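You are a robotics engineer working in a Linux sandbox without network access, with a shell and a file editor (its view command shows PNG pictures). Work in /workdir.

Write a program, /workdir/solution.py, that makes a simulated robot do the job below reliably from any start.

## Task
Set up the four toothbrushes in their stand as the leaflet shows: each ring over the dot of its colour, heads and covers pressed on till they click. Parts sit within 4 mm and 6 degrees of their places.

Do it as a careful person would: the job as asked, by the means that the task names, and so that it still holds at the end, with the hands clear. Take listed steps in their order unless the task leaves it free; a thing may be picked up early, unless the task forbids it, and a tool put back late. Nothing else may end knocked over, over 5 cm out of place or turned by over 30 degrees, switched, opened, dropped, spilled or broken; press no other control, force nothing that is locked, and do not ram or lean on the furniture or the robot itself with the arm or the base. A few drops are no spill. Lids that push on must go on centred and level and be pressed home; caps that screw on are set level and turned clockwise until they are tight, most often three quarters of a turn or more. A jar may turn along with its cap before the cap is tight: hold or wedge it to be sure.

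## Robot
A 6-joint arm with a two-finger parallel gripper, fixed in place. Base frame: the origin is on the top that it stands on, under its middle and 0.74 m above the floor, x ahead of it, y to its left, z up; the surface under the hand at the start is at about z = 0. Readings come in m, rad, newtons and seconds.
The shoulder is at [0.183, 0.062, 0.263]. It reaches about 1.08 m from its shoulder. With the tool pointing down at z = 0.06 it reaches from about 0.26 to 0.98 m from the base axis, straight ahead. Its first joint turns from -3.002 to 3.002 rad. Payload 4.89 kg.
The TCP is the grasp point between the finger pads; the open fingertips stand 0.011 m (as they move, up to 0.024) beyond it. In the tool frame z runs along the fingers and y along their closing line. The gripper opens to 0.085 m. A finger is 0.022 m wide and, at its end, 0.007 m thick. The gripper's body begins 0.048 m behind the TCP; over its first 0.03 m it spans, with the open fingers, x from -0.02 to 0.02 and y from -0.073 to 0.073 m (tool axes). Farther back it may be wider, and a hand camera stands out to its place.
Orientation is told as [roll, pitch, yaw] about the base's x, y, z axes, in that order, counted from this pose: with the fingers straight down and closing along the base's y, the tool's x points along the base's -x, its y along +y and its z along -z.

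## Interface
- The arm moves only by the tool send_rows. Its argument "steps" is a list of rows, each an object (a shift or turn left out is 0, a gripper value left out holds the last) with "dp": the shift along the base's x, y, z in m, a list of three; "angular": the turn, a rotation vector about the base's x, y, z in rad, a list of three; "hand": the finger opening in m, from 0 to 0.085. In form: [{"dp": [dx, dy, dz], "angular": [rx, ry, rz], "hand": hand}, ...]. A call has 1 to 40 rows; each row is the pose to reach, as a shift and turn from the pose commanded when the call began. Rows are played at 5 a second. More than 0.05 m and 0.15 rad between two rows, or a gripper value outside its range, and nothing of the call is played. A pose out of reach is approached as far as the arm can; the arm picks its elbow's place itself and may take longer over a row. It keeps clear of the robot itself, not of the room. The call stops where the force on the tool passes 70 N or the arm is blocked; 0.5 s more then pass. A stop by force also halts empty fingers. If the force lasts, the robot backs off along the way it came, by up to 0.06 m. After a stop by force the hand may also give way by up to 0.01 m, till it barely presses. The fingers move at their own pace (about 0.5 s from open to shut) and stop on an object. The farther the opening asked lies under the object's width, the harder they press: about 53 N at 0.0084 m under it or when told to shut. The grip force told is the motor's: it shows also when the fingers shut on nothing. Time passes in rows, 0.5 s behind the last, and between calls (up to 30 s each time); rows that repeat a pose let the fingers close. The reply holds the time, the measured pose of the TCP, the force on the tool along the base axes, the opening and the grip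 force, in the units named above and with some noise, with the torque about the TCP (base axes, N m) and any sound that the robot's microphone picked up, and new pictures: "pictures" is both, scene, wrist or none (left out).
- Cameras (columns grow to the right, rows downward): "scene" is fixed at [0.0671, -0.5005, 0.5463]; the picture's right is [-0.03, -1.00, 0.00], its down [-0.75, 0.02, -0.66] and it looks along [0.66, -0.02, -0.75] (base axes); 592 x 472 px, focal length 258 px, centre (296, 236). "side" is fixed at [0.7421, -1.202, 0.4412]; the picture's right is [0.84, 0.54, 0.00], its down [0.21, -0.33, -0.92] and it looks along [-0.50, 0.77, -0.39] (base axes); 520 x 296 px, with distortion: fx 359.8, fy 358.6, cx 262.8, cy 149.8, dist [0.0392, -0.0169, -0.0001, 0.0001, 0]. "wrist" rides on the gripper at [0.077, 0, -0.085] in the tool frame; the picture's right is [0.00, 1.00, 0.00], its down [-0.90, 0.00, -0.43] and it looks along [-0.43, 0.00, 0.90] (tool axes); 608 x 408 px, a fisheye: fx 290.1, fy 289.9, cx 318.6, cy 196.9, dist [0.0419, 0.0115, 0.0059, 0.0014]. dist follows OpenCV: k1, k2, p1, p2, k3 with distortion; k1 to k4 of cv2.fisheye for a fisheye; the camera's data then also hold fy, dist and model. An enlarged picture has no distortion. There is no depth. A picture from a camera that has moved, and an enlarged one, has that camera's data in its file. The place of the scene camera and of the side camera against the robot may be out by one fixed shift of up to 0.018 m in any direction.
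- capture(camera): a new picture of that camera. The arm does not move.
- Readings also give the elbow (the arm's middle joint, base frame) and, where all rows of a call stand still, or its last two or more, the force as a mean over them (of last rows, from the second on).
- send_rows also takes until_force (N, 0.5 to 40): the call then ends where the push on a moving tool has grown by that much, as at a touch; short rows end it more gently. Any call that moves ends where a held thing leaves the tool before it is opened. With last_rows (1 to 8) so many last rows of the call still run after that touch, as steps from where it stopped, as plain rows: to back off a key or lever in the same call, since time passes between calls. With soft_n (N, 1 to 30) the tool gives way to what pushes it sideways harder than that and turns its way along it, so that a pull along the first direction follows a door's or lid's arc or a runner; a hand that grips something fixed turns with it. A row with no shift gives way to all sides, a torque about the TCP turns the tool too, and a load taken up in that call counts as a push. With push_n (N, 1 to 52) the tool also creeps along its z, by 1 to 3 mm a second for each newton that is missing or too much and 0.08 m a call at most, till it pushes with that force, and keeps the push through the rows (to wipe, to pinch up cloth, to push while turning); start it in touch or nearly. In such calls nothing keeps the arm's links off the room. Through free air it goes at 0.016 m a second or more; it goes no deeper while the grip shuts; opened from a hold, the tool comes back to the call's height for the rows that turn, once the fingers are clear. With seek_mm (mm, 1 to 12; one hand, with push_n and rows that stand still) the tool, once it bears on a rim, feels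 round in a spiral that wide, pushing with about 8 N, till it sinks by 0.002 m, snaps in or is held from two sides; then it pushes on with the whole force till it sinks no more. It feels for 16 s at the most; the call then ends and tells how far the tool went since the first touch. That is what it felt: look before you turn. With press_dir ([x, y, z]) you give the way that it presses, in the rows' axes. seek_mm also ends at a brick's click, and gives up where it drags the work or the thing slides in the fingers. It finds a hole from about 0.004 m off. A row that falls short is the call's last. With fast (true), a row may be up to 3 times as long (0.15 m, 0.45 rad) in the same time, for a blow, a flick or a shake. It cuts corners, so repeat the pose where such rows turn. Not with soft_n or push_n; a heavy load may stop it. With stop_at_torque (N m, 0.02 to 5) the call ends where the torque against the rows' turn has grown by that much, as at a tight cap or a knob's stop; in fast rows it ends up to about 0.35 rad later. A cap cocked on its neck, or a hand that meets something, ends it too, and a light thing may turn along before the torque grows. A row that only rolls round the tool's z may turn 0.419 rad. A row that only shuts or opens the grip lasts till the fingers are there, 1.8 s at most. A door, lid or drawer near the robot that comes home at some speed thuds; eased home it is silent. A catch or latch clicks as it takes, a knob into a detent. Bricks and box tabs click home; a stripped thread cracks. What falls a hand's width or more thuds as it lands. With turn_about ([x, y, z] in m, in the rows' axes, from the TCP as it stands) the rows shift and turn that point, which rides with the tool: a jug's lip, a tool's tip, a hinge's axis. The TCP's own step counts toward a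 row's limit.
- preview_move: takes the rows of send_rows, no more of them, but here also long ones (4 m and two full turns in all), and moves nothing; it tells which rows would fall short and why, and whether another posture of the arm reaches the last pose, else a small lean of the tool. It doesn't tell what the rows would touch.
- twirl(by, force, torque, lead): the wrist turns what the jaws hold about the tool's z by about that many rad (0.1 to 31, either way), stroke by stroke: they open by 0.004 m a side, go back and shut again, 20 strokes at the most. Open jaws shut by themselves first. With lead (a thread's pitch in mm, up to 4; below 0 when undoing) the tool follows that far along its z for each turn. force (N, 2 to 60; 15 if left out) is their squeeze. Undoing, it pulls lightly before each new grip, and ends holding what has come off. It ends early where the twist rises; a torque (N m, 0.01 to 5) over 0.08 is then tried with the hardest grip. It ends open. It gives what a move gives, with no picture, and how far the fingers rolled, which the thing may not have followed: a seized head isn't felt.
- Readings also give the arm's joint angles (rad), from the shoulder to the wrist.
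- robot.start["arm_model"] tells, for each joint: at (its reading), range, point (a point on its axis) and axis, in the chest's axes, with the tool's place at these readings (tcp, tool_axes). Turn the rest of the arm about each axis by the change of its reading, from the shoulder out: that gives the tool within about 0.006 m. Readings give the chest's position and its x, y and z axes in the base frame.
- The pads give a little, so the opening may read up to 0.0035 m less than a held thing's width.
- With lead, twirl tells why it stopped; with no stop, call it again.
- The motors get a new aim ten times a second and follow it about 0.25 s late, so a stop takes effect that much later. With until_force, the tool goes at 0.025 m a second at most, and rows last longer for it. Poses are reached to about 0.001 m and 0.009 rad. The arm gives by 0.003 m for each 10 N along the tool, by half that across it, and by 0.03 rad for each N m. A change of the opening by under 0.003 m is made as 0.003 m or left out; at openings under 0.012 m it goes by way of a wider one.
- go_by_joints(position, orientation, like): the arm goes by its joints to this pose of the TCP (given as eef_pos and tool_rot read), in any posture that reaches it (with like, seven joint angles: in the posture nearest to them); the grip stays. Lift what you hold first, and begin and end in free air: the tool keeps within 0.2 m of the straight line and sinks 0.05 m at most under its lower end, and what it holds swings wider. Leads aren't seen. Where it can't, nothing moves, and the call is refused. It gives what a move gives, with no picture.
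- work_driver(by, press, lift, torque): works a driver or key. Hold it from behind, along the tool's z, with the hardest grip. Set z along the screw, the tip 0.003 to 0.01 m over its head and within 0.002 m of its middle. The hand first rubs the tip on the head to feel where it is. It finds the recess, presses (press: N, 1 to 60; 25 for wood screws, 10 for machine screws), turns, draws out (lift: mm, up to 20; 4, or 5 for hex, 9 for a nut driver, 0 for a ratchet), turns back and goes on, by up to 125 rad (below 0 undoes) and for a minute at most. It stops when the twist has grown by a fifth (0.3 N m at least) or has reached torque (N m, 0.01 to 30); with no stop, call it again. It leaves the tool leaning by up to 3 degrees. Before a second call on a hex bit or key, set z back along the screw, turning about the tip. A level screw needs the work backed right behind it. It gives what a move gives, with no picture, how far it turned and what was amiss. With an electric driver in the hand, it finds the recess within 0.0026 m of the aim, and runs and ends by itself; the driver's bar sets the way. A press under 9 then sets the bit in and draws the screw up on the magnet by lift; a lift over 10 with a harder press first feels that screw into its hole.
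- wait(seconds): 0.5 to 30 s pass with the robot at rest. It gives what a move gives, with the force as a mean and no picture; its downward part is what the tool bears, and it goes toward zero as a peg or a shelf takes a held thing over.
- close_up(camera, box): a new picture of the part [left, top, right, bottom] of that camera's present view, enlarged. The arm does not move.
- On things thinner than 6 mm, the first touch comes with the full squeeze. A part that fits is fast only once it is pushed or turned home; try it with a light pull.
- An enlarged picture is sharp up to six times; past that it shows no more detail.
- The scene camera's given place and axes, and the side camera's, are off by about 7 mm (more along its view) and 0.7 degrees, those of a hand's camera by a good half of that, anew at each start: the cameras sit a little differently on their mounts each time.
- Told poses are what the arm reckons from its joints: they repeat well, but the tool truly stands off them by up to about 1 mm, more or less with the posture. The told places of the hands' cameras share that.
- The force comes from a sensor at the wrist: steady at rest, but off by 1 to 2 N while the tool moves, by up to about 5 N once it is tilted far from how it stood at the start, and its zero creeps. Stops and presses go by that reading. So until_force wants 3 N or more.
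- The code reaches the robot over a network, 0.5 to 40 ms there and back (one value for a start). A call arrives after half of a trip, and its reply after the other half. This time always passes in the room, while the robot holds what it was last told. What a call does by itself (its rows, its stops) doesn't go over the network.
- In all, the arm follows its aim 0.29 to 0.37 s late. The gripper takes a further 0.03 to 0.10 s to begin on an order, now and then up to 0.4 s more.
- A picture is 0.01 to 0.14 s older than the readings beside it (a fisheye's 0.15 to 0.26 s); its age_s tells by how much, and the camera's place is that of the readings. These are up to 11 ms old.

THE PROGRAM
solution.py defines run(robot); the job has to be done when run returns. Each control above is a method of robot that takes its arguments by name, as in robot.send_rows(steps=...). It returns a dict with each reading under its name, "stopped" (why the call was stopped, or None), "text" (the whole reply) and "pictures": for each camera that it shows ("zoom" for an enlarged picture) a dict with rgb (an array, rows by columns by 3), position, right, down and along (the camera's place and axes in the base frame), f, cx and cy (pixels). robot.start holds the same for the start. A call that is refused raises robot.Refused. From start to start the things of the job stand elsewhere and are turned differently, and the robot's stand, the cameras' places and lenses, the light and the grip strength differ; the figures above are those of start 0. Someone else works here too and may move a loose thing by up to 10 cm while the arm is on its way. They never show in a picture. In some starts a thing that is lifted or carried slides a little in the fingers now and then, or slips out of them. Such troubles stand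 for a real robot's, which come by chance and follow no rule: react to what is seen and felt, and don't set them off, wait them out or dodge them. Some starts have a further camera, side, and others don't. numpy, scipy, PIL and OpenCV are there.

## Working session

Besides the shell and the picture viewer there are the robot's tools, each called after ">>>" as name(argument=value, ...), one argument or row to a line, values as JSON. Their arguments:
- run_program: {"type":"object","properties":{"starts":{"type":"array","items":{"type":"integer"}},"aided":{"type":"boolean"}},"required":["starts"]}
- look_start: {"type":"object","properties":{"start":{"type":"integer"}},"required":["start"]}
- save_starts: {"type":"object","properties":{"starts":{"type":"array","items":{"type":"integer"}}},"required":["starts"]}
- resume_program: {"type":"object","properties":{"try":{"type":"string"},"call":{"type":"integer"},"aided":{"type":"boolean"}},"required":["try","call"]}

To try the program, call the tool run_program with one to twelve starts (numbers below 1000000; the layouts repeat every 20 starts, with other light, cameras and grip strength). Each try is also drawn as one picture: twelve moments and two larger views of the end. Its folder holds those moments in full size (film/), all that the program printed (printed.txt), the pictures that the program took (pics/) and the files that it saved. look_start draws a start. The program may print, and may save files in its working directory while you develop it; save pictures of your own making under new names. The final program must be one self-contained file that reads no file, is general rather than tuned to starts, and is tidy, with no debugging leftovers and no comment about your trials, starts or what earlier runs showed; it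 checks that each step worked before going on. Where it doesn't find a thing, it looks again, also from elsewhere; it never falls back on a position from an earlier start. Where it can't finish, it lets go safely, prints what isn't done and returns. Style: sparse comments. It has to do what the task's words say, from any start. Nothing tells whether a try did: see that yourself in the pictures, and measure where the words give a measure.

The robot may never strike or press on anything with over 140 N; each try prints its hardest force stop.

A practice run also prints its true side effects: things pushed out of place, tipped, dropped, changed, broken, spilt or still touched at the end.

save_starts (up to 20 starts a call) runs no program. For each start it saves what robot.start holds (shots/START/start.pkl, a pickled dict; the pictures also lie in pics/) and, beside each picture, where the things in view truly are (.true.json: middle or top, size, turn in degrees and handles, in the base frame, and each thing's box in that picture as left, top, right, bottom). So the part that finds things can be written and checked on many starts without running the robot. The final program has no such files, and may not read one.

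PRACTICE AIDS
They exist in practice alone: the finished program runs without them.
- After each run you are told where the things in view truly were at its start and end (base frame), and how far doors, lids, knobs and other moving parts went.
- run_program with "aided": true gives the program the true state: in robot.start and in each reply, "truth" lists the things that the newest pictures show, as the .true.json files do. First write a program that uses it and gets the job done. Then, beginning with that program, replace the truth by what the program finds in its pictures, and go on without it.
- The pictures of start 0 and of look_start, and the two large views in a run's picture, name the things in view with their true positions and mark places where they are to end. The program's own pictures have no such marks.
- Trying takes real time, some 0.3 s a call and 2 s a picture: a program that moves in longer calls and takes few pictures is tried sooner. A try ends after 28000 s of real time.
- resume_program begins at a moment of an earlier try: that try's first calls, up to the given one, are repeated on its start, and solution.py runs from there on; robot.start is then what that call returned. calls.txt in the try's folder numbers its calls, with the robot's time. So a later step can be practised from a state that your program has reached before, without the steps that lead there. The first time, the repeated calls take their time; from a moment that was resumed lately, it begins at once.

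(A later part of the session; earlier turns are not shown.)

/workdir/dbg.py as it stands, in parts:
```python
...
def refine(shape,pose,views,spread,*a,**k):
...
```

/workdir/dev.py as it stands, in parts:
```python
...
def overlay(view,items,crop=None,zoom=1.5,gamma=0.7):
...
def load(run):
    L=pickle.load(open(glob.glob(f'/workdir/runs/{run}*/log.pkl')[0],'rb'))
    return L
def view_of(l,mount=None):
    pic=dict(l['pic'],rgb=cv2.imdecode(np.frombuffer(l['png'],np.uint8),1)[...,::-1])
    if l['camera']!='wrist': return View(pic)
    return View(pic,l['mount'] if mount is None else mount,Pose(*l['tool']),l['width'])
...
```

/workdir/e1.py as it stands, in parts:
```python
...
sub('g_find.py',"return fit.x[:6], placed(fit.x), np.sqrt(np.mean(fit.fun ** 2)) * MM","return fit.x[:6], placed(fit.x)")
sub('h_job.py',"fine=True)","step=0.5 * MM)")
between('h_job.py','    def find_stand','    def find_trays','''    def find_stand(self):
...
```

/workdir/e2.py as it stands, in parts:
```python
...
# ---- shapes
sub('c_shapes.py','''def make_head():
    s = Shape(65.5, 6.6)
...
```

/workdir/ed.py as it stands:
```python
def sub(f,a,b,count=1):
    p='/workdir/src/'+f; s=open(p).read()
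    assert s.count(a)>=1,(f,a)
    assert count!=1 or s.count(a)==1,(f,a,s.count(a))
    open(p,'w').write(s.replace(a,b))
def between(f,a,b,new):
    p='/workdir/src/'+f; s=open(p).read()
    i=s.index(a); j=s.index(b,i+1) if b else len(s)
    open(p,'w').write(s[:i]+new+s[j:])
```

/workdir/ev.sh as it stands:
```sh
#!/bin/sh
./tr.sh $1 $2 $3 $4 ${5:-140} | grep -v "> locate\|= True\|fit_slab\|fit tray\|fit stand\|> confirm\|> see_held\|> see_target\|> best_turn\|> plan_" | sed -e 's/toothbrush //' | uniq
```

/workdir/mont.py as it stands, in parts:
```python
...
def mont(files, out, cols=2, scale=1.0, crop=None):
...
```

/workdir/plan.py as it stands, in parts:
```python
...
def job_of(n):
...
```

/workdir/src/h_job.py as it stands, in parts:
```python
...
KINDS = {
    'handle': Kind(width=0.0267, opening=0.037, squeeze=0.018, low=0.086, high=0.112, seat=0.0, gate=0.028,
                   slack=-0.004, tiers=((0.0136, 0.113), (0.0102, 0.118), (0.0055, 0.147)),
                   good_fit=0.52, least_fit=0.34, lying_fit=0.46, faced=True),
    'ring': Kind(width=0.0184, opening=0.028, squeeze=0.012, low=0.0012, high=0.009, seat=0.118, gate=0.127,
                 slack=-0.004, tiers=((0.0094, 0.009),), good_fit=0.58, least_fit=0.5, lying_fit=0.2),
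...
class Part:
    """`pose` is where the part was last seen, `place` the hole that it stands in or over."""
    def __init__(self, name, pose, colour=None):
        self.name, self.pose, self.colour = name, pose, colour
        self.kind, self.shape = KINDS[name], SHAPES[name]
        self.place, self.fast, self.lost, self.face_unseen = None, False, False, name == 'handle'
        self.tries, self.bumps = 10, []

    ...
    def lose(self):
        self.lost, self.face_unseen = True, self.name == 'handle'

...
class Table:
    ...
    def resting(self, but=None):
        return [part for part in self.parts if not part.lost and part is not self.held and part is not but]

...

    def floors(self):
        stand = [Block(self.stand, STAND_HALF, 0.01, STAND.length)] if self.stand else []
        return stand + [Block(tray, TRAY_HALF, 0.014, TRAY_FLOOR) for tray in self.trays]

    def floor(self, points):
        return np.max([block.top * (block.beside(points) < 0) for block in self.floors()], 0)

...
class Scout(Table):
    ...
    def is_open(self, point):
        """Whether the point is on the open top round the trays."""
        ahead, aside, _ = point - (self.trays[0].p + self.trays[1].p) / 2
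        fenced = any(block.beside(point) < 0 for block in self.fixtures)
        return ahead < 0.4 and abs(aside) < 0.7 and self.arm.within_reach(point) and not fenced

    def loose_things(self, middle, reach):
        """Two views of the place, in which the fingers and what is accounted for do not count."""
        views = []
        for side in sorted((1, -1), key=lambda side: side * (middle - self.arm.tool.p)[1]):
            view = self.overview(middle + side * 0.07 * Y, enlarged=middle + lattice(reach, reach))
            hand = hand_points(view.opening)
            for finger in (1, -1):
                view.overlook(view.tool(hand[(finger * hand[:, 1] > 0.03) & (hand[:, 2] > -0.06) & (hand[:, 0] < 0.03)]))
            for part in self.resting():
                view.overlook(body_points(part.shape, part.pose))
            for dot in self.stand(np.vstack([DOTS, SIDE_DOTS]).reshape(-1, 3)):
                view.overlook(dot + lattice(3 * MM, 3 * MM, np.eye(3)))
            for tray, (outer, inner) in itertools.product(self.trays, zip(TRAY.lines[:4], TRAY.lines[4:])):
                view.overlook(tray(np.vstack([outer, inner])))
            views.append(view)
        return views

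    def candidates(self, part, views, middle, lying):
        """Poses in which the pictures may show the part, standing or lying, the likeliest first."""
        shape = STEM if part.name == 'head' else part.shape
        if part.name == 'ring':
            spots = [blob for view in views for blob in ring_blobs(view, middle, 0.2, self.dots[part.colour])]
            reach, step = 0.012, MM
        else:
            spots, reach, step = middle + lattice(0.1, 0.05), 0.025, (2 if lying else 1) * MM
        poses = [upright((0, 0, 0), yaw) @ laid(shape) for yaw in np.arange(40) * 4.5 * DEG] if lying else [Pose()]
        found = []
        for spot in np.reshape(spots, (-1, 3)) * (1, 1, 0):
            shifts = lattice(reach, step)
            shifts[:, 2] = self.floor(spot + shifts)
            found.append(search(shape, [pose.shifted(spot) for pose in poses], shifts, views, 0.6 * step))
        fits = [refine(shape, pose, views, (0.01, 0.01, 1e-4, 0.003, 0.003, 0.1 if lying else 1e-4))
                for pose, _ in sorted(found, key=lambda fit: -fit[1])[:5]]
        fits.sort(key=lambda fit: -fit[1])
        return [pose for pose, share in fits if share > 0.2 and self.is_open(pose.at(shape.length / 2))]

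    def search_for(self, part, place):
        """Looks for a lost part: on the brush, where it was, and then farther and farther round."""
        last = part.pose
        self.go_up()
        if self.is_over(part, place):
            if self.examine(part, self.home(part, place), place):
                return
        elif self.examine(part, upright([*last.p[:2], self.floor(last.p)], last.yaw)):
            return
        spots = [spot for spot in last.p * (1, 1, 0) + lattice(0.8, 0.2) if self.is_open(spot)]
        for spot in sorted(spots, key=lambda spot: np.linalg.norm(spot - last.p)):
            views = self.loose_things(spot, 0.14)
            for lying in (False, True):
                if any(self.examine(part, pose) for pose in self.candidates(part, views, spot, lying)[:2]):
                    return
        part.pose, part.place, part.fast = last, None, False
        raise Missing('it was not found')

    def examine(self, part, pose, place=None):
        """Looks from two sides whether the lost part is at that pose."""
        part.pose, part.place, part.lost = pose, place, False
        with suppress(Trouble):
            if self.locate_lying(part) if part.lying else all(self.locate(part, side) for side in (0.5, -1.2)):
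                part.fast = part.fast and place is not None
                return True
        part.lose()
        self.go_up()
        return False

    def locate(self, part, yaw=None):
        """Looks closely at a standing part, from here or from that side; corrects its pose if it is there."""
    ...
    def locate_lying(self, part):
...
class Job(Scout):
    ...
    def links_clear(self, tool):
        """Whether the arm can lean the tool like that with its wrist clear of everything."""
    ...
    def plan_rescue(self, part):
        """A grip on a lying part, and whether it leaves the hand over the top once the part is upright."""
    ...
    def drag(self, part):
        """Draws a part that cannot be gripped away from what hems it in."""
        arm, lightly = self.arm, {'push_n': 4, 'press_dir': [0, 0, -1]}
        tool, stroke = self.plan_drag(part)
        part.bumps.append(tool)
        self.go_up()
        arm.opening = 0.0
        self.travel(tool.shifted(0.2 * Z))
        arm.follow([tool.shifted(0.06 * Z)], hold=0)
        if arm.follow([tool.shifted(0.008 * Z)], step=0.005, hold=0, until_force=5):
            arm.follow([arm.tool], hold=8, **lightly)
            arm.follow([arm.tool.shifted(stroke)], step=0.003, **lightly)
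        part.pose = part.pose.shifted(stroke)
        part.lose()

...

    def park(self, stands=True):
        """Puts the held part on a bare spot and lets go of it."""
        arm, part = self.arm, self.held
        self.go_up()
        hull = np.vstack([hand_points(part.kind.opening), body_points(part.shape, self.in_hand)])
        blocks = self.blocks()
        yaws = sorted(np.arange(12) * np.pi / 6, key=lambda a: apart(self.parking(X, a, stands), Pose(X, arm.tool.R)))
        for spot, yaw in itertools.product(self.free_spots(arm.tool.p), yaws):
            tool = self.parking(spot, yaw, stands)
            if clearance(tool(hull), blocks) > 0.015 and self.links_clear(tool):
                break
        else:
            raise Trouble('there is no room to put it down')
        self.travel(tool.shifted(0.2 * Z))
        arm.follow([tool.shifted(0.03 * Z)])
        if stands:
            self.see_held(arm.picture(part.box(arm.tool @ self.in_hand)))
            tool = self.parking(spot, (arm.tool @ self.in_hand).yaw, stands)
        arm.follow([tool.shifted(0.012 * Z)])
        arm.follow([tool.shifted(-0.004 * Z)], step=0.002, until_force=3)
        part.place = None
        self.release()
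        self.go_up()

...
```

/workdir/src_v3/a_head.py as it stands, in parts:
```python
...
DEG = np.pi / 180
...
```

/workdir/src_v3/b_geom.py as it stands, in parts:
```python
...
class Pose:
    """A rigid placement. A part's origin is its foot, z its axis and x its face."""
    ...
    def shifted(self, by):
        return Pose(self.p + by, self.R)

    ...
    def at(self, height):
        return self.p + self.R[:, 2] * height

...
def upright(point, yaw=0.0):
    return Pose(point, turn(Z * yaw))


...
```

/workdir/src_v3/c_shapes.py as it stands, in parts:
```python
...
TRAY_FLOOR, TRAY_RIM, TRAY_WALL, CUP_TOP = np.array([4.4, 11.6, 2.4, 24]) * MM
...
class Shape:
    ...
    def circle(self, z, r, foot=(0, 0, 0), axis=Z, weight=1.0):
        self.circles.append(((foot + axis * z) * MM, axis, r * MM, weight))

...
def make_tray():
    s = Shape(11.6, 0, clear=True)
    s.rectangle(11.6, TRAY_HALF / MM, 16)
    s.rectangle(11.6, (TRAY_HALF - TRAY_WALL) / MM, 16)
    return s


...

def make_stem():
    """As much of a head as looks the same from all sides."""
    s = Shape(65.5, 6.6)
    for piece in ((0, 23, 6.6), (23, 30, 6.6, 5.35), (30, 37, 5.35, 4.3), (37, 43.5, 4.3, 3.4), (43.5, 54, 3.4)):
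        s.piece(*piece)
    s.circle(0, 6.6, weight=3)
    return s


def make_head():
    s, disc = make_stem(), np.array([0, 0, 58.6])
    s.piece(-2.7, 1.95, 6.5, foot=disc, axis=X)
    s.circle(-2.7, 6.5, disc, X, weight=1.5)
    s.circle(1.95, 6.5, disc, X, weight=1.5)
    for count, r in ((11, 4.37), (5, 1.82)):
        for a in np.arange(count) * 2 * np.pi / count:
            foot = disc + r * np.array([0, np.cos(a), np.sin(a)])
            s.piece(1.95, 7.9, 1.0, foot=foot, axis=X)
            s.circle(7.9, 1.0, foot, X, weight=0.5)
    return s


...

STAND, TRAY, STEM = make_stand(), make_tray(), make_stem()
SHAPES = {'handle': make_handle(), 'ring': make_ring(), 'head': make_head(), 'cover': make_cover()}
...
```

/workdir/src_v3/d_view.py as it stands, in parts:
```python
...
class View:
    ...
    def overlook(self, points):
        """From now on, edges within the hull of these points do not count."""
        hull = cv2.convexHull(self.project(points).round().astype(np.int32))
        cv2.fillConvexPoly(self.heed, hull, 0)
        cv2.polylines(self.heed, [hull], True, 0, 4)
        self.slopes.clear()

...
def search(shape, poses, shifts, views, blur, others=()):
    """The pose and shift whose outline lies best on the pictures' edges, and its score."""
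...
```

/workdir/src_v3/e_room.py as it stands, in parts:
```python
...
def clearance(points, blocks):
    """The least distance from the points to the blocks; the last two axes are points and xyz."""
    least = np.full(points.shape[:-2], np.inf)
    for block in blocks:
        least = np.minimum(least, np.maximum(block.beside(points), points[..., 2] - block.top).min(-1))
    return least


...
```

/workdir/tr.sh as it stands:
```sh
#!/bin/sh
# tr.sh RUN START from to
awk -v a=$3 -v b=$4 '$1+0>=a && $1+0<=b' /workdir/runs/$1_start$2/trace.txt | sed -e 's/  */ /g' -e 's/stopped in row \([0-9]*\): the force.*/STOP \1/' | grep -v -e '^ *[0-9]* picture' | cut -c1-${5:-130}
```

```bash
cd /workdir; for a in "4 236 252" "18 262 280" "11 925 940" "11 1437 1452" "11 1480 1495"; do echo "=== $a"; ./ev.sh 031 $a 170 | grep -v "fit ring\|candidates .*ring\|button" | head -32; done
```

```text
=== 4 236 252
236 fit head [ 359.1 -327.4 4.4] yaw 7.1 tilt 0.2 share 0.21 | err [-14.9 -21.5 26.2] yaw 132.1 (tilt 90)
236 fit head [ 358.4 -330.6 4.4] yaw 80.4 tilt 0.2 share 0.17 | err [-15.7 -24.5 26.2] yaw -154.6 (tilt 90)
236 fit head [ 363.2 -325.5 4.4] yaw -1.7 tilt 13.6 share 0.30 | err [-13.2 -28.6 -0.8] yaw -1.7 (tilt 0)
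236 = False
237 . 2 rows [ 352.9 -330.7 227.7] F [-0.3 -2. -0.8] w 85.2 
237 = False
237 > candidates head ['', ''] [ 375.1 -346.7 0. ] True
237 fit stem [ 356.8 -333.3 11. ] yaw -121.5 tilt 90.0 share 0.63 | err [ 0.6 0.2 -0. ] yaw 3.5 (tilt 90)
237 fit stem [ 376.3 -311.9 11. ] yaw 143.3 tilt 90.0 share 0.28 | err [-27.6 7.3 0. ] yaw -91.7 (tilt 90)
237 fit stem [ 404.9 -297.6 6.6] yaw 0.5 tilt 90.0 share 0.23 | err [63.6 8.6 -4.4] yaw 125.5 (tilt 90)
237 fit stem [ 404.9 -239.6 6.6] yaw 0.6 tilt 90.0 share 0.21 | err [ 63.6 -9.4 -30.4] yaw 0.6 (tilt 0)
237 fit stem [ 404.8 -347. 6.6] yaw -0.6 tilt 90.0 share 0.23 | err [ 63.6 -41.3 -4.4] yaw 124.4 (tilt 90)
237 = ['[ 356.8 -333.3 11. ] yaw -121.5 tilt 90.0', '[ 376.3 -311.9 11. ] yaw 143.3 tilt 90.0', '[ 404.9 -297.6 6.6] yaw 0.5 tilt 90.0', '[ 404.8 -347. 6.6] yaw -0.6 tilt
237 > examine head
238 . 11 rows [ 372.8 -324.2 155.6] F [-0.1 -1.3 -0.3] w 85.2 
240 . 14 rows [ 356.6 -306. 155.8] F [-0.4 -1.1 -0.7] w 85.2 
241 fit stem [ 358.2 -334.6 8. ] yaw 59.5 tilt 89.2 share 0.39 | err [ 1. -0.5 -2.5] yaw -175.5 (tilt 90)
241 fit stem [ 390.1 -279. 8.4] yaw 68.0 tilt 92.0 share 0.27 | err [ 2.1 -2.6 -3.7] yaw -167.0 (tilt 90)
241 fit head [ 356.5 -333.6 9.5] yaw -31.0 tilt 89.5 share 0.58 | err [ 0.5 -0.2 -1.2] yaw 94.0 (tilt 90)
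241 > stand_up head
241 ! HemmedIn('there is no way to take hold of it')
241 > recover head 0 there is no way to take hold of it
241 > drag head
241 = (<<run_path>.Pose object at 0x7f420a2b4b90>, array([ 0., -0., 0.]))
242 . 2 rows [ 356.3 -305.6 227.7] F [ 0.1 -0.7 -0.3] w 85.2 
243 . 23 rows [ 366. -318.9 234.7] F [ 0.2 0.4 -1.6] w 0.0 
244 . 12 rows [ 369.4 -323.8 236.9] F [-0.7 -1.1 -1.2] w 0.0 
245 . 4 rows [ 368.6 -324. 96.8] F [-0.4 -1.1 -1.1] w 0.0 
246 . 11 rows [ 368.7 -324.9 44.8] F [-0.3 0.3 -0.8] w 0.0 
247 . 9 rows [ 369.3 -324.8 41.3] F [-0.4 -2.2 4.7] w 0.0 
248 NEW sonic brush head [ 377. -311. 11.] -38.0 91
248 . 11 rows [ 383. -346.6 30.4] F [-0.5 0.3 2.9] w 0.0 
=== 18 262 280
262 fit head [ 379.3 -239. 4.4] yaw 3.0 tilt 0.1 share 0.21 | err [-18.6 -24.1 24.1] yaw -46.0 (tilt 85)
262 fit head [ 379.3 -239. 4.4] yaw -0.7 tilt 0.3 share 0.24 | err [-18.7 -23.8 24.1] yaw -49.7 (tilt 85)
262 fit head [ 379.3 -239.5 4.4] yaw -0.7 tilt 12.1 share 0.33 | err [-19.4 -17.6 23.4] yaw -49.7 (tilt 85)
262 = False
263 . 2 rows [ 370.7 -245.1 227.5] F [-0.4 1. -0.6] w 85.0 
263 = False
263 > candidates head ['', ''] [ 374.9 -245.4 0. ] True
263 fit stem [ 377.3 -241.1 11. ] yaw 51.4 tilt 90.0 share 0.49 | err [-0.6 -0.2 -2. ] yaw 2.4 (tilt 85)
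263 fit stem [ 377. -239.9 11. ] yaw 43.8 tilt 90.0 share 0.19 | err [ 2.5 -2.1 -2. ] yaw -5.2 (tilt 85)
263 fit stem [ 372.4 -246.7 11. ] yaw -128.7 tilt 90.0 share 0.29 | err [-4.9 -6.4 -2. ] yaw -177.7 (tilt 85)
263 fit stem [ 374.4 -242. 11. ] yaw -142.0 tilt 90.0 share 0.20 | err [ 2. -6.6 -2. ] yaw 169.0 (tilt 85)
263 fit stem [ 406.3 -272.4 11. ] yaw -0.0 tilt 90.0 share 0.29 | err [-24.4 -56.7 -2. ] yaw -49.0 (tilt 85)
263 = ['[ 377.3 -241.1 11. ] yaw 51.4 tilt 90.0', '[ 406.3 -272.4 11. ] yaw -0.0 tilt 90.0', '[ 372.4 -246.7 11. ] yaw -128.7 tilt 90.0']
263 > examine head
264 . 14 rows [ 403.9 -232.9 155.4] F [-0.6 0.5 0.2] w 85.0 
266 . 18 rows [ 378.6 -213.2 155.5] F [ 0.1 0.4 -0.4] w 85.0 
267 fit stem [ 377.3 -241.1 9.9] yaw 53.6 tilt 84.6 share 0.69 | err [-0.6 -0.5 0. ] yaw 4.6 (tilt 85)
267 fit stem [ 415.9 -203.1 5.7] yaw -121.7 tilt 59.9 share 0.24 | err [ 5.1 -13.4 9.2] yaw -170.7 (tilt 85)
267 fit head [ 377.3 -241.1 9.9] yaw -28.2 tilt 84.6 share 0.63 | err [-0.5 -0.5 0. ] yaw -77.2 (tilt 85)
267 > stand_up head
267 ! HemmedIn('there is no way to take hold of it')
267 > recover head 0 there is no way to take hold of it
267 > drag head
267 = (<<run_path>.Pose object at 0x7f6d8c9cc1d0>, array([-0., -0., 0.]))
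268 . 2 rows [ 378.4 -213.2 227.6] F [-0.7 1. -0.6] w 85.0 
269 . 13 rows [ 396.5 -215.6 238.8] F [ 0.1 1.5 -0.5] w 0.0 
270 . 4 rows [ 395.6 -214.9 99.1] F [-0.3 1.4 -0.2] w 0.0 
271 . 11 rows [ 396. -214.7 47.5] F [-0.5 1. -0.3] w 0.0 
272 . 9 rows [ 396.2 -214.8 41.9] F [-0.8 1.6 3.8] w 0.0 
273 NEW sonic brush head [ 392. -230. 13.] 139.0 85
273 NEW travel cover [ 289. -260. 47.] 88.0 0
273 NEW sonic brush head [ 368. -203. 37.] 88.0 0
=== 11 925 940
925 . 15 rows [ 333.1 -208.6 154.7] F [ 0.1 -0.4 -0.7] w 85.1 
928 . 20 rows [ 311.1 -186.9 155.4] F [-0.7 -0.9 0. ] w 85.1 
929 fit stem [ 302.4 -211.6 6.9] yaw 33.4 tilt 83.9 share 0.31 | err [ 0.6 -0.6 -0.6] yaw 167.4 (tilt 90)
929 fit stem [ 352.2 -169.8 10.1] yaw -145.6 tilt 89.6 share 0.77 | err [ 0.8 -0.6 -0.7] yaw -11.6 (tilt 90)
929 fit head [ 352.2 -169.8 10.1] yaw 137.0 tilt 89.5 share 0.57 | err [ 0.8 -0.7 -0.6] yaw -89.0 (tilt 90)
929 > stand_up head
929 ! HemmedIn('there is no way to take hold of it')
929 > recover head 2 there is no way to take hold of it
929 > drag head
929 = (<<run_path>.Pose object at 0x7f71c6a11c10>, array([0., 0., 0.]))
930 . 2 rows [ 310.9 -186.1 228.8] F [-0.6 -0.2 0. ] w 85.1 
931 . 12 rows [ 351.4 -175.4 239. ] F [ 0.8 -0.7 -2. ] w 0.0 
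932 . 4 rows [ 350.6 -174.6 99.3] F [ 0.2 0.1 -1.8] w 0.0 
933 . 11 rows [ 350.5 -174.7 47.6] F [-0.1 0.2 -1.4] w 0.0 
934 . 9 rows [ 351. -175.5 41.6] F [ 1. -0.9 4.2] w 0.0 
935 NEW sonic brush head [ 341. -201. 10.] 146.0 94
935 . 17 rows [ 394.1 -163.8 29.8] F [-2.5 -0.9 5.4] w 0.0 
936 . 6 rows [ 393.6 -162.3 240.5] F [-0.1 0.7 -2.1] w 0.0 
936 > review
937 . 14 rows [ 370.1 -568.5 254.7] F [-0.1 0.4 -2.5] w 84.7 
938 = [ 328.8 -568.3 0. ] yaw -83.5 tilt 0.0
939 . 9 rows [ 371.4 -785.8 230. ] F [-0.2 0.4 -1.9] w 84.7 
940 = [ 330.3 -786.8 -0. ] yaw -7.7 tilt 0.0
=== 11 1437 1452
1437 . 2 rows [ 339.1 -196.3 226.8] F [-2.3 -0.9 -0.3] w 85.1 
1437 = False
1437 > candidates head ['', ''] [ 372.9 -121.3 0. ] True
1437 fit stem [ 322.2 -221.3 11. ] yaw 46.0 tilt 90.0 share 0.23 | err [3.3 4.9 1. ] yaw -10.0 (tilt 94)
1437 fit stem [ 326.2 -218.9 11. ] yaw 48.7 tilt 90.0 share 0.36 | err [6.7 7.8 1. ] yaw -7.3 (tilt 94)
1437 fit stem [411.2 -93.9 11. ] yaw -6.8 tilt 90.0 share 0.28 | err [ 37.7 112.3 1. ] yaw -62.8 (tilt 94)
1437 fit stem [ 327.3 -213.9 11. ] yaw 46.5 tilt 90.0 share 0.23 | err [ 8.9 11.8 1. ] yaw -9.5 (tilt 94)
1437 fit stem [ 412.4 -277.4 11. ] yaw 95.5 tilt 90.0 share 0.31 | err [ 68.3 -42.8 1. ] yaw 39.5 (tilt 94)
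1437 = ['[ 326.2 -218.9 11. ] yaw 48.7 tilt 90.0', '[ 412.4 -277.4 11. ] yaw 95.5 tilt 90.0', '[411.2 -93.9 11. ] yaw -6.8 tilt 90.0', '[ 322.2 -221.3 11. ] yaw 46.0 tilt
1437 > examine head
1438 . 14 rows [ 353.8 -212.2 155.9] F [-0.5 -0.3 -0.4] w 85.1 
1440 . 19 rows [ 329.3 -191.5 154.8] F [-1.5 -1.8 0.4] w 85.1 
1441 fit stem [ 318.5 -222.2 0.3] yaw 40.6 tilt 81.5 share 0.25 | err [ 3.2 -0.6 -4.9] yaw -15.4 (tilt 94)
1441 fit stem [ 359.2 -174.7 12. ] yaw 58.2 tilt 94.6 share 0.72 | err [ 0.1 0.2 -0.7] yaw 2.2 (tilt 94)
1441 fit head [ 359.2 -174.7 12. ] yaw 98.4 tilt 94.6 share 0.61 | err [ 0. 0.1 -0.6] yaw 42.4 (tilt 94)
1441 > stand_up head
1441 ! HemmedIn('there is no way to take hold of it')
1441 > recover head 3 there is no way to take hold of it
1441 > drag head
1441 = (<<run_path>.Pose object at 0x7f71c6736570>, array([ 0., -0., 0.]))
1442 . 2 rows [ 329.1 -191. 228.7] F [-2.5 -1.1 -0.5] w 85.1 
1443 . 21 rows [ 392.6 -220.4 236.6] F [-0.1 -0.8 -0.8] w 0.0 
1444 . 10 rows [ 352.1 -186.2 240.6] F [-0.9 -0.7 -2.1] w 0.0 
1445 . 4 rows [ 351.6 -184.1 100.4] F [-1.1 -0.8 -0.8] w 0.0 
1446 . 11 rows [ 352.6 -185.1 48.6] F [-0.9 -0.6 -0.6] w 0.0 
1447 . 9 rows [ 352.9 -186.1 41.3] F [1.1 0.4 5.4] w 0.0 
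1448 NEW sonic brush head [ 348. -212. 11.] -29.0 89
1448 . 11 rows [ 369.8 -204.2 38.1] F [0.2 0. 4.7] w 0.0 
1449 . 6 rows [ 368.7 -203.2 240. ] F [-1.3 -1.1 -1.8] w 0.0 
1449 > review
1450 . 24 rows [ 370.5 -482.2 251.5] F [-1.5 -0.5 -0.4] w 85.1 
1451 . 11 rows [ 370.9 -569.1 254.3] F [-0.9 0. -1.1] w 85.1 
=== 11 1480 1495
1480 . 2 rows [ 379.9 -112.9 228.3] F [-0.8 -1.3 -1.5] w 85.1 
1480 = False
1480 > examine head
1481 . 9 rows [ 349.3 -230.4 155.4] F [-0.8 -0.9 -0.6] w 85.1 
1483 . 15 rows [ 332.7 -211.9 154.7] F [-1.8 -1.3 0.1] w 85.1 
1484 fit stem [ 331.8 -240.7 7.9] yaw -115.4 tilt 97.3 share 0.29 | err [-1. -0.4 -7.2] yaw 7.6 (tilt 90)
1484 fit stem [ 363.7 -183.6 10.5] yaw 59.5 tilt 90.2 share 0.78 | err [-1. -0.2 -0.6] yaw -177.5 (tilt 90)
1484 fit head [ 363.7 -183.6 10.4] yaw -32.6 tilt 89.9 share 0.61 | err [-1. -0.2 -0.6] yaw 90.4 (tilt 90)
1484 > stand_up head
1484 ! HemmedIn('there is no way to take hold of it')
1484 > recover head 3 there is no way to take hold of it
1484 > drag head
1484 = (<<run_path>.Pose object at 0x7f71c6a330b0>, array([ 0., -0., -0.]))
1485 . 2 rows [ 332.2 -211.2 228.8] F [-1.8 -1.6 0.3] w 85.1 
1486 . 8 rows [ 352.2 -191.7 240.6] F [-1.4 -0.7 -0.1] w 0.0 
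1487 . 4 rows [ 351.3 -190.1 101.8] F [-1.2 -1.2 0.4] w 0.0 
1488 . 11 rows [ 352. -191.1 48.7] F [-1.5 -0.7 0.2] w 0.0 
1489 . 9 rows [ 352.7 -191.8 41. ] F [-0.8 -1.4 5.2] w 0.0 
1490 NEW travel cover [ 296. -310. 47.] 89.0 0
1490 NEW travel cover [ 298. -250. 47.] 89.0 0
1490 NEW sonic brush head [ 357. -225. 11.] -31.0 88
1490 NEW travel cover [ 299. -190. 47.] 89.0 0
1490 . 11 rows [ 369.8 -210.6 41.9] F [-0.5 0.3 2.9] w 0.0 
1491 . 5 rows [ 368.6 -209.5 238.3] F [-1.5 -0.8 -0.5] w 0.0 
1491 > review
1492 . 12 rows [ 370.8 -568.8 254.1] F [-0.4 0.1 -0.6] w 85.1 
1493 = [ 328.7 -568.4 0. ] yaw -83.4 tilt 0.0
1494 . 9 rows [ 371.3 -786. 230.4] F [ 0.1 -0.2 -1.1] w 85.1 
1495 = [ 330. -787. -0.] yaw -7.6 tilt 0.0
```

```bash
cd /workdir; for a in "4 259 275" "4 296 301" "2 110 118" "2 150 158"; do echo "=== $a"; ./ev.sh 031 $a 150 | grep -v "candidates .*ring\|button" | head -40; done
```

```text
=== 4 259 275
259 . 1 rows [ 464.2 -616.1 228. ] F [ 0.3 -1. -1. ] w 85.2 
259 > examine head
260 . 21 rows [ 367.3 -372.3 166.4] F [ 0.2 -1.3 -1.7] w 85.2 
261 . 4 rows [ 362.3 -360.2 163.3] F [-0.3 -1.6 -1. ] w 85.2 
262 fit head [ 375.2 -354.5 4.4] yaw -25.0 tilt 0.3 share 0.16 | err [ -1.9 -43.5 26.1] yaw 103.0 (tilt 91)
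262 fit head [ 373.3 -355.6 4.4] yaw -3.3 tilt 0.3 share 0.16 | err [ -3.5 -44.6 26.2] yaw 124.7 (tilt 91)
262 fit head [ 365.7 -351.7 4.4] yaw -29.1 tilt 12.5 share 0.20 | err [-16.5 -35.8 25.4] yaw 98.9 (tilt 91)
262 = False
263 . 2 rows [ 362.4 -360.5 228.3] F [ 0.1 -1.1 -1.2] w 85.2 
263 = False
264 . 10 rows [ 412.6 -425.7 218.5] F [ 0. -0.3 -1.6] w 85.2 
266 . 7 rows [ 412.4 -285.9 219.2] F [ 0.5 -0.6 -1.2] w 85.2 
267 > candidates head ['', ''] [ 370.7 -355.7 0. ] False
267 fit stem [ 395.2 -291. 4.4] yaw 0.0 tilt 0.0 share 0.27 | err [24.2 1. 0.2] yaw 1.0 (tilt 0)
267 fit stem [ 358.8 -333.1 4.4] yaw 0.0 tilt 0.0 share 0.23 | err [-18.2 -22.1 26.2] yaw 128.0 (tilt 91)
267 fit stem [ 371.8 -236.5 4.4] yaw 0.0 tilt 0.0 share 0.30 | err [-0.2 -4.5 0.1] yaw 1.0 (tilt 0)
267 fit stem [ 357.7 -470.5 36. ] yaw -0.0 tilt 0.0 share 0.16 | err [ -19.3 -159.5 57.7] yaw 128.0 (tilt 91)
267 fit stem [ 395.2 -291. 4.4] yaw 0.0 tilt 0.0 share 0.27 | err [24.2 1. 0.2] yaw 1.0 (tilt 0)
267 = ['[ 371.8 -236.5 4.4] yaw 0.0 tilt 0.0', '[ 395.2 -291. 4.4] yaw 0.0 tilt 0.0', '[ 395.2 -291. 4.4] yaw 0.0 tilt 0.0', '[ 358.8 -333.1 4.4] yaw 
267 > examine head
268 . 10 rows [ 364.1 -240.9 163.1] F [ 0.6 -1.6 0. ] w 85.2 
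269 fit head [ 370.4 -232.4 4.4] yaw -0.4 tilt 0.6 share 0.64 | err [-1.2 -0.3 0.1] yaw 0.6 (tilt 0)
270 . 16 rows [ 366.8 -223.9 163.6] F [ 0.3 -0.9 -0.4] w 85.2 
271 fit head [ 371.2 -232.2 4.4] yaw -0.6 tilt 0.2 share 0.57 | err [-0.8 -0.1 0.2] yaw 0.4 (tilt 0)
271 > pick head
271 = grip [ 0. 0. 32.5] [-135. 0. 0.]
272 . 14 rows [ 371.3 -231.9 108.9] F [ 0. -0.6 -0.3] w 24.4 
273 fit head [ 371.3 -232.1 4.4] yaw -0.3 tilt 0.1 share 0.71 | err [-0.6 -0. 0.2] yaw 0.7 (tilt 0)
273 > grasp head
274 . 1 rows [ 371.5 -232. 107.9] F [ 0.5 -0.8 -0.5] w 24.4 
275 . 16 rows [ 370.9 -232.6 37.2] F [ 0.8 -1. -0.4] w 24.4 
=== 4 296 301
296 fit head [ 457.9 -622.2 135.8] yaw 43.0 tilt 0.6 share 0.78 | err [-0.9 -0.5 0.5] yaw -0.0 (tilt 1)
296 > install handle 1
296 > install pinkring 1
296 > install head 1
296 > fit_on head 1
296 > pick head
296 = grip [ 0. 0. 32.5] [-135. 0. 0.]
297 . 14 rows [ 372.4 -290.9 108.2] F [ 0.3 -1. -0.3] w 23.6 
298 fit head [ 370.5 -291.6 4.4] yaw -1.1 tilt 0.1 share 0.77 | err [-0.4 0.4 0.2] yaw -0.1 (tilt 0)
298 > grasp head
299 . 1 rows [ 371. -292.3 108. ] F [ 0.3 -0.9 -0.5] w 23.6 
300 . 16 rows [ 370.4 -291.3 39.3] F [-0.1 -0.4 0.2] w 23.6 STOP 16
300 ! Trouble('the fingers met something on the way down')
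300 > recover head 1 the fingers met something on the way down
301 . 5 rows [ 370.4 -291.1 239.1] F [ 0.1 -0.8 -0.5] w 23.6 
301 > review
=== 2 110 118
110 . 3 rows [ 237.9 -571.7 151.7] F [0.3 0. 0.3] w 28.5 
111 . 4 rows [ 237.9 -571.5 191.6] F [0.7 0.1 0.1] w 28.5 
111 > check_handle 0
112 fit handle [ 239. -573. 7.5] yaw -94.8 tilt 0.0 share 0.71 | err [ 0. -0. -1.] yaw -0.8 (tilt 0)
113 fit ring [ 238.7 -572.9 124.6] yaw -73.8 tilt 0.0 share 0.98 | err [-0.3 0.1 -1.2] yaw -28.8 (tilt 0)
113 > install handle 1
113 > install pinkring 1
113 > fit_on pinkring 1
113 > pick pinkring
113 = grip [-4.4 2.5 27.3] [150. 12. 0.]
114 NEW pink marker ring [ 317. -842. 8.] 92.0 0
114 . 17 rows [ 368.3 -877.2 71.4] F [ 0.2 -0.7 -0.2] w 28.5 
115 fit ring [ 366.6 -887.4 4.4] yaw 0.0 tilt 0.0 share 0.09 | err [ 49.6 -45.4 0.5] yaw -2.0 (tilt 0)
115 = False
116 . 27 rows [ 378.9 -871.2 135.1] F [ 0.3 0.7 -0.1] w 85.0 
117 fit ring [ 379.9 -887. 4.4] yaw 0.0 tilt 0.0 share 0.06 | err [ 6.9 -67. 0.5] yaw 0.0 (tilt 0)
117 = False
117 ! Trouble('it is not where it was')
117 > recover pinkring 1 it is not where it was
118 . 3 rows [ 379.2 -871.3 227.8] F [0.5 0.4 0.4] w 85.0 
118 > review
=== 2 150 158
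150 fit ring [ 315.4 -843.5 4.4] yaw -0.0 tilt 0.0 share 0.81 | err [0.4 0.5 0.5] yaw -8.0 (tilt 0)
150 = ['[ 315.4 -843.5 4.4] yaw -0.0 tilt 0.0', '[ 315.4 -843.5 4.4] yaw -0.0 tilt 0.0']
150 fit ring [ 373.2 -701.1 4.4] yaw 0.0 tilt 0.0 share 0.89 | err [ 0.2 -0.1 0.5] yaw 0.0 (tilt 0)
150 = ['[ 373.2 -701.1 4.4] yaw 0.0 tilt 0.0', '[ 373.2 -701.1 4.4] yaw 0.0 tilt 0.0']
150 fit ring [ 372.9 -820.8 4.4] yaw 0.0 tilt 0.0 share 0.87 | err [-0.1 0.2 0.5] yaw 0.0 (tilt 0)
150 fit ring [ 260.1 -990.9 -0. ] yaw 0.0 tilt 0.0 share 0.06 | err [ -54.9 -146.9 -3.9] yaw -8.0 (tilt 0)
150 fit ring [ 282.5 -994.2 0. ] yaw 0.0 tilt 0.0 share 0.12 | err [ -32.5 -150.2 -3.8] yaw -8.0 (tilt 0)
150 = ['[ 372.9 -820.8 4.4] yaw 0.0 tilt 0.0', '[ 372.9 -820.8 4.4] yaw 0.0 tilt 0.0']
150 > check_handle 1 1.5017
151 . 14 rows [ 298.1 -586.8 207.9] F [ 0.4 -0.6 0.8] w 85.0 
152 fit handle [ 298.7 -576.9 7.5] yaw -94.2 tilt 0.0 share 0.69 | err [ 0.7 0.1 -1. ] yaw -0.2 (tilt 0)
152 > fit_on pinkring 1
152 > pick pinkring
152 = grip [ 2.6 -1.5 25.6] [150. 0. 0.]
153 . 21 rows [ 291.6 -634.5 163.4] F [ 0.5 -0.1 0.2] w 28.1 
154 . 25 rows [ 317.2 -844.6 69.5] F [-0.3 -0.1 0.1] w 28.1 
155 fit ring [ 315.9 -843.9 4.4] yaw 0.0 tilt 0.0 share 0.92 | err [0.9 0.1 0.5] yaw -8.0 (tilt 0)
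155 > grasp pinkring
156 . 1 rows [ 318.5 -845.8 70. ] F [0.5 0. 0.1] w 28.1 
157 . 10 rows [ 319.3 -845.6 36.9] F [0.1 0.2 1. ] w 28.1 STOP 10
157 ! Trouble('the fingers met something on the way down')
157 > recover pinkring 1 the fingers met something on the way down
158 . 6 rows [ 319.4 -845.2 239. ] F [ 0.2 0.2 -0.2] w 28.1 
158 > review
```

```bash
cd /workdir; cat > /tmp/e.py <<'EOF'
from ed import *
H='h_job.py'
sub(H,'self.tries, self.bumps = 10, []','self.tries, self.bumps = 12, []')
sub(H,'''    def floors(self):''','''    def is_taken(self, part, pose):
        """Whether another part of the same kind is known to be at that pose."""
        middle = pose.at(part.shape.length / 2)
        return any(other.name == part.name and np.linalg.norm(other.middle - middle) < 0.012
                   for other in self.resting(part))

    def floors(self):''')
sub(H,'''                view.overlook(tray(np.vstack([outer, inner])))
''','''                view.overlook(tray(np.vstack([outer, inner])))
                view.overlook(tray(outer * (1, 1, 0)))
                view.overlook(tray(inner * (1, 1, TRAY_FLOOR / TRAY_RIM)))
''')
between(H,'''        fits = [refine(shape, pose, views, (0.01, 0.01, 1e-4, 0.003''','''    def search_for(''','''        spread = (0.01, 0.01, 0.003, 0.1, 0.1, 0.1) if lying else (0.01, 0.01, 1e-4, 0.003, 0.003, 1e-4)
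        fits = [refine(shape, pose, views, spread) for pose, _ in sorted(found, key=lambda fit: -fit[1])[:8]]
        return [pose for pose, share in sorted(fits, key=lambda fit: -fit[1])
                if share > 0.2 and self.is_open(pose.at(shape.length / 2)) and not self.is_taken(part, pose)]

''')
sub(H,'''        elif self.examine(part, upright([*last.p[:2], self.floor(last.p)], last.yaw)):''','''        elif self.examine(part, last if part.lying else upright([*last.p[:2], self.floor(last.p)], last.yaw)):''')
sub(H,'''self.candidates(part, views, spot, lying)[:2]):''','''self.candidates(part, views, spot, lying)[:2 + lying]):''')
sub(H,'''            if self.locate_lying(part) if part.lying else all(self.locate(part, side) for side in (0.5, -1.2)):
                part.fast''','''            seen = self.locate_lying(part) if part.lying else all(self.locate(part, side) for side in (0.5, -1.2))
            if seen and not self.is_taken(part, part.pose):
                part.fast''')
sub(H,'''        part.pose = part.pose.shifted(stroke)
''','''        part.pose = part.pose.shifted(stroke / 2)
''')
sub(H,'''    def park(self, stands=True):''','''    def can_stand_up(self, part, pose):
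        part.pose = pose
        with suppress(HemmedIn):
            return self.plan_rescue(part)[1]

    def park(self, stands=True):''')
sub(H,'''            if clearance(tool(hull), blocks) > 0.015 and self.links_clear(tool):
                break''','''            if (clearance(tool(hull), blocks) > 0.015 and self.links_clear(tool)
                    and (stands or self.can_stand_up(part, tool @ self.in_hand))):
                break''')
EOF
./go.sh; cat > ct.py <<'EOF'
# offline test of candidates() on the search pictures of drop runs
from plan import *
import re
from multiprocessing import Pool
def cases(run):
    for d in sorted(glob.glob('runs/%s_start*'%run)):
        pics=[]; seen=set()
        for l in open(d+'/trace.txt'):
            m=re.search(r'picture (\d+)',l)
            if m: pics.append(int(m[1]))
            m=re.search(r"> candidates (\w+) \['', ''\] \[(.*)\] False",l)
            if m and 'ring' not in m[1]:
                yield d,pics[-2:],m[1],np.array(m[2].split(),float)/1000
def test(c):
    d,ids,name,mid=c; L=pickle.load(open(d+'/log.pkl','rb')); j=job_of(int(d.split('start')[1])%20)
    T={(t['name'],*t['centre']):t for i in ids for t in L[i]['truth']}.values()
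    lost=[t for t in T if name in t['name'] and t['tilt']>20 and np.abs(np.array(t['centre'])-mid)[:2].max()<0.125 and t['centre'][2]>-0.05]
    if not lost: return None
    j.parts=[]
    for t in T:
        n=[k for k in KINDS if k in t['name']]
        if n and t['tilt']<20: j.parts.append(Part(n[0],upright(np.array(t['centre'])-Z*SHAPES[n[0]].length/2)))
    V=[view_of(L[i]) for i in ids]; it=iter(V); j.overview=lambda *a,**k:next(it)
    views=j.loose_things(mid,0.14); part=Part(name,Pose()); part.lose()
    out=j.candidates(part,views,mid,True); c=np.array(lost[0]['centre'])
    rank=[i for i,p in enumerate(out) if np.linalg.norm(p.at(part.shape.length/2)-c)<0.018]
    return '%s %s %s off %s tilt %d rank %s of %d'%(d[5:],ids[0],name,(c-mid)*1000,lost[0]['tilt'],rank[:1],len(out))
if __name__=='__main__':
    with Pool(2) as p:
        for r in p.imap(test,[c for run in sys.argv[1:] for c in cases(run)]):
            if r: print(r,flush=True)
EOF
export OMP_NUM_THREADS=1 OPENBLAS_NUM_THREADS=1; time python3 ct.py 031 029
```

```text
built
031_start11 74 head off [-38.2  -9.2  10. ] tilt 94 rank [2] of 8
031_start11 199 head off [-41.4 -11.2  11. ] tilt 90 rank [3] of 5
031_start11 210 head off [-54.3 -43.3  10. ] tilt 94 rank [7] of 8
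031_start11 229 head off [-70.4  23.4  10. ] tilt 94 rank [5] of 8
031_start11 237 head off [-79.4   2.4   6. ] tilt 94 rank [4] of 7
031_start11 265 head off [-31.9 -80.7  10. ] tilt 94 rank [2] of 7
031_start11 281 head off [ -40.9 -100.7    6. ] tilt 94 rank [2] of 8
031_start11 315 head off [-40.9  99.3   6. ] tilt 94 rank [2] of 4
031_start11 375 head off [-31.9 -80.7  10. ] tilt 94 rank [2] of 7
031_start11 386 head off [-28.8 -18.   11. ] tilt 90 rank [4] of 8
031_start11 399 head off [-22.5 -24.2  11. ] tilt 88 rank [4] of 8
031_start18 73 head off [23.1 30.4 13. ] tilt 85 rank [0] of 6
031_start18 83 head off [21.6 31.3 13. ] tilt 85 rank [0] of 8
031_start18 99 head off [ 27.3 -29.9  13. ] tilt 85 rank [0] of 8
031_start18 118 head off [-45.2 -64.1  10. ] tilt 94 rank [6] of 8
031_start4 67 head off [-1.1 40.7 11. ] tilt 90 rank [0] of 7
031_start4 78 head off [ 6.3 44.7 11. ] tilt 91 rank [0] of 7
031_start4 129 head off [  5. -80.  11.] tilt 91 rank [0] of 7
031_start4 155 head off [28.2 22.1 14. ] tilt 83 rank [0] of 6
031_start7 75 head off [-36.5  -9.4  11. ] tilt 90 rank [4] of 6
031_start7 90 head off [-37.9 -70.1  11. ] tilt 90 rank [3] of 7
031_start7 138 head off [ 8.2 73.1  7. ] tilt 90 rank [0] of 6
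029_start0 340 cover off [-12.8 -19.7  13. ] tilt 90 rank [0] of 3
029_start11 58 handle off [ 85.1 -24.9  28. ] tilt 82 rank [0] of 5
real	1m44.728s
user	3m23.729s
sys	0m1.327s
```

```bash
cd /workdir; cat >> ct.py <<'EOF'
EOF
cat > ct2.py <<'EOF'
from ct import *
ims=[]
want=[('031_start11',210),('031_start11',237),('031_start7',75)]
for c in cases('031'):
    d,ids,name,mid=c
    if (d[5:],ids[0]) not in want: continue
    L=pickle.load(open(d+'/log.pkl','rb')); j=job_of(int(d.split('start')[1])%20)
    T={(t['name'],*t['centre']):t for i in ids for t in L[i]['truth']}.values(); j.parts=[]
    for t in T:
        n=[k for k in KINDS if k in t['name']]
        if n and t['tilt']<20: j.parts.append(Part(n[0],upright(np.array(t['centre'])-Z*SHAPES[n[0]].length/2)))
    V=[view_of(L[i]) for i in ids]; it=iter(V); j.overview=lambda *a,**k:next(it)
    views=j.loose_things(mid,0.14); part=Part(name,Pose()); part.lose()
    out=j.candidates(part,views,mid,True)
    for v in views:
        im=overlay(v,[(STEM,p) for p in out[:4]],zoom=1); im=(im*(0.75+0.25*v.heed[...,None])).astype(np.uint8); ims.append(im)
mont(ims[0::2]+ims[1::2],'v/a.png',3)
EOF
python3 ct2.py
```

```text
(no output)
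```

View /workdir/v/a.png

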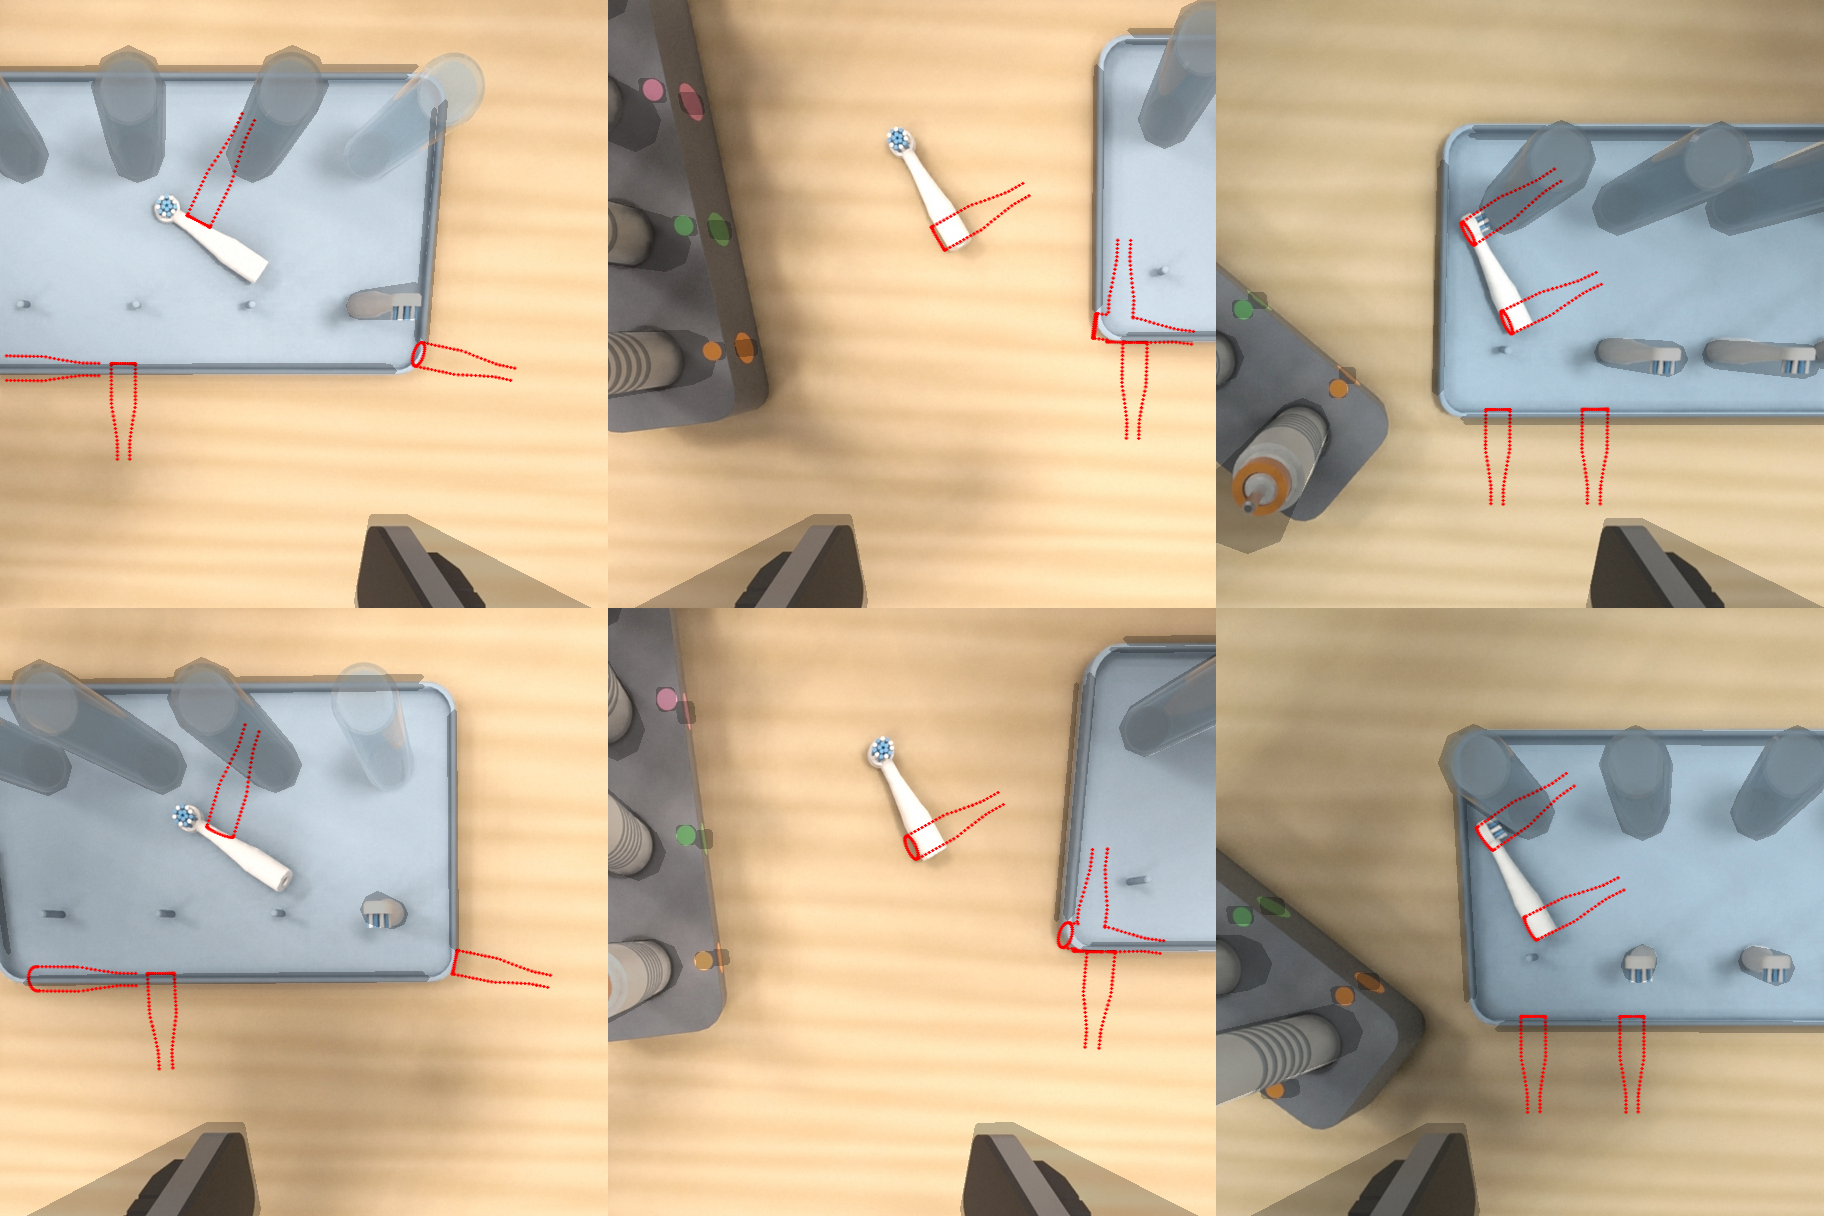

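```bash
cd /workdir; cat > /tmp/e.py <<'EOF'
from ed import *
H='h_job.py'
sub(H,'for yaw in np.arange(40) * 4.5 * DEG] if lying','for yaw in np.arange(72) * 5 * DEG] if lying')
sub('c_shapes.py','''    s.circle(0, 6.6, weight=3)
    return s
''','''    s.circle(0, 6.6, weight=foot_weight)
    return s
''')
sub('c_shapes.py','def make_stem():','def make_stem(foot_weight):')
sub('c_shapes.py','s, disc = make_stem(), np','s, disc = make_stem(3), np')
sub('c_shapes.py','make_tray(), make_stem()','make_tray(), make_stem(1)')
EOF
./go.sh; export OMP_NUM_THREADS=1 OPENBLAS_NUM_THREADS=1; time python3 ct.py 031 029 | sed 's/off.*tilt//' | tr '\n' ';'
```

```text
built
031_start11 74 head  94 rank [0] of 8;031_start11 199 head  90 rank [0] of 6;031_start11 210 head  94 rank [0] of 7;031_start11 229 head  94 rank [0] of 8;031_start11 237 head  94 rank [0] of 7;031_start11 265 head  94 rank [0] of 8;031_start11 281 head  94 rank [1] of 8;031_start11 315 head  94 rank [0] of 7;031_start11 375 head  94 rank [0] of 8;031_start11 386 head  90 rank [0] of 8;031_start11 399 head  88 rank [0] of 8;031_start18 73 head  85 rank [0] of 6;031_start18 83 head  85 rank [0] of 7;031_start18 99 head  85 rank [0] of 8;031_start18 118 head  94 rank [0] of 5;031_start4 67 head  90 rank [0] of 7;031_start4 78 head  91 rank [0] of 8;031_start4 129 head  91 rank [0] of 8;031_start4 155 head  83 rank [0] of 7;031_start7 75 head  90 rank [0] of 7;031_start7 90 head  90 rank [1] of 7;031_start7 138 head  90 rank [0] of 7;029_start0 340 cover  90 rank [0] of 3;029_start11 58 handle  82 rank [1] of 3;
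real	3m6.311s
user	6m7.795s
sys	0m1.085s
```

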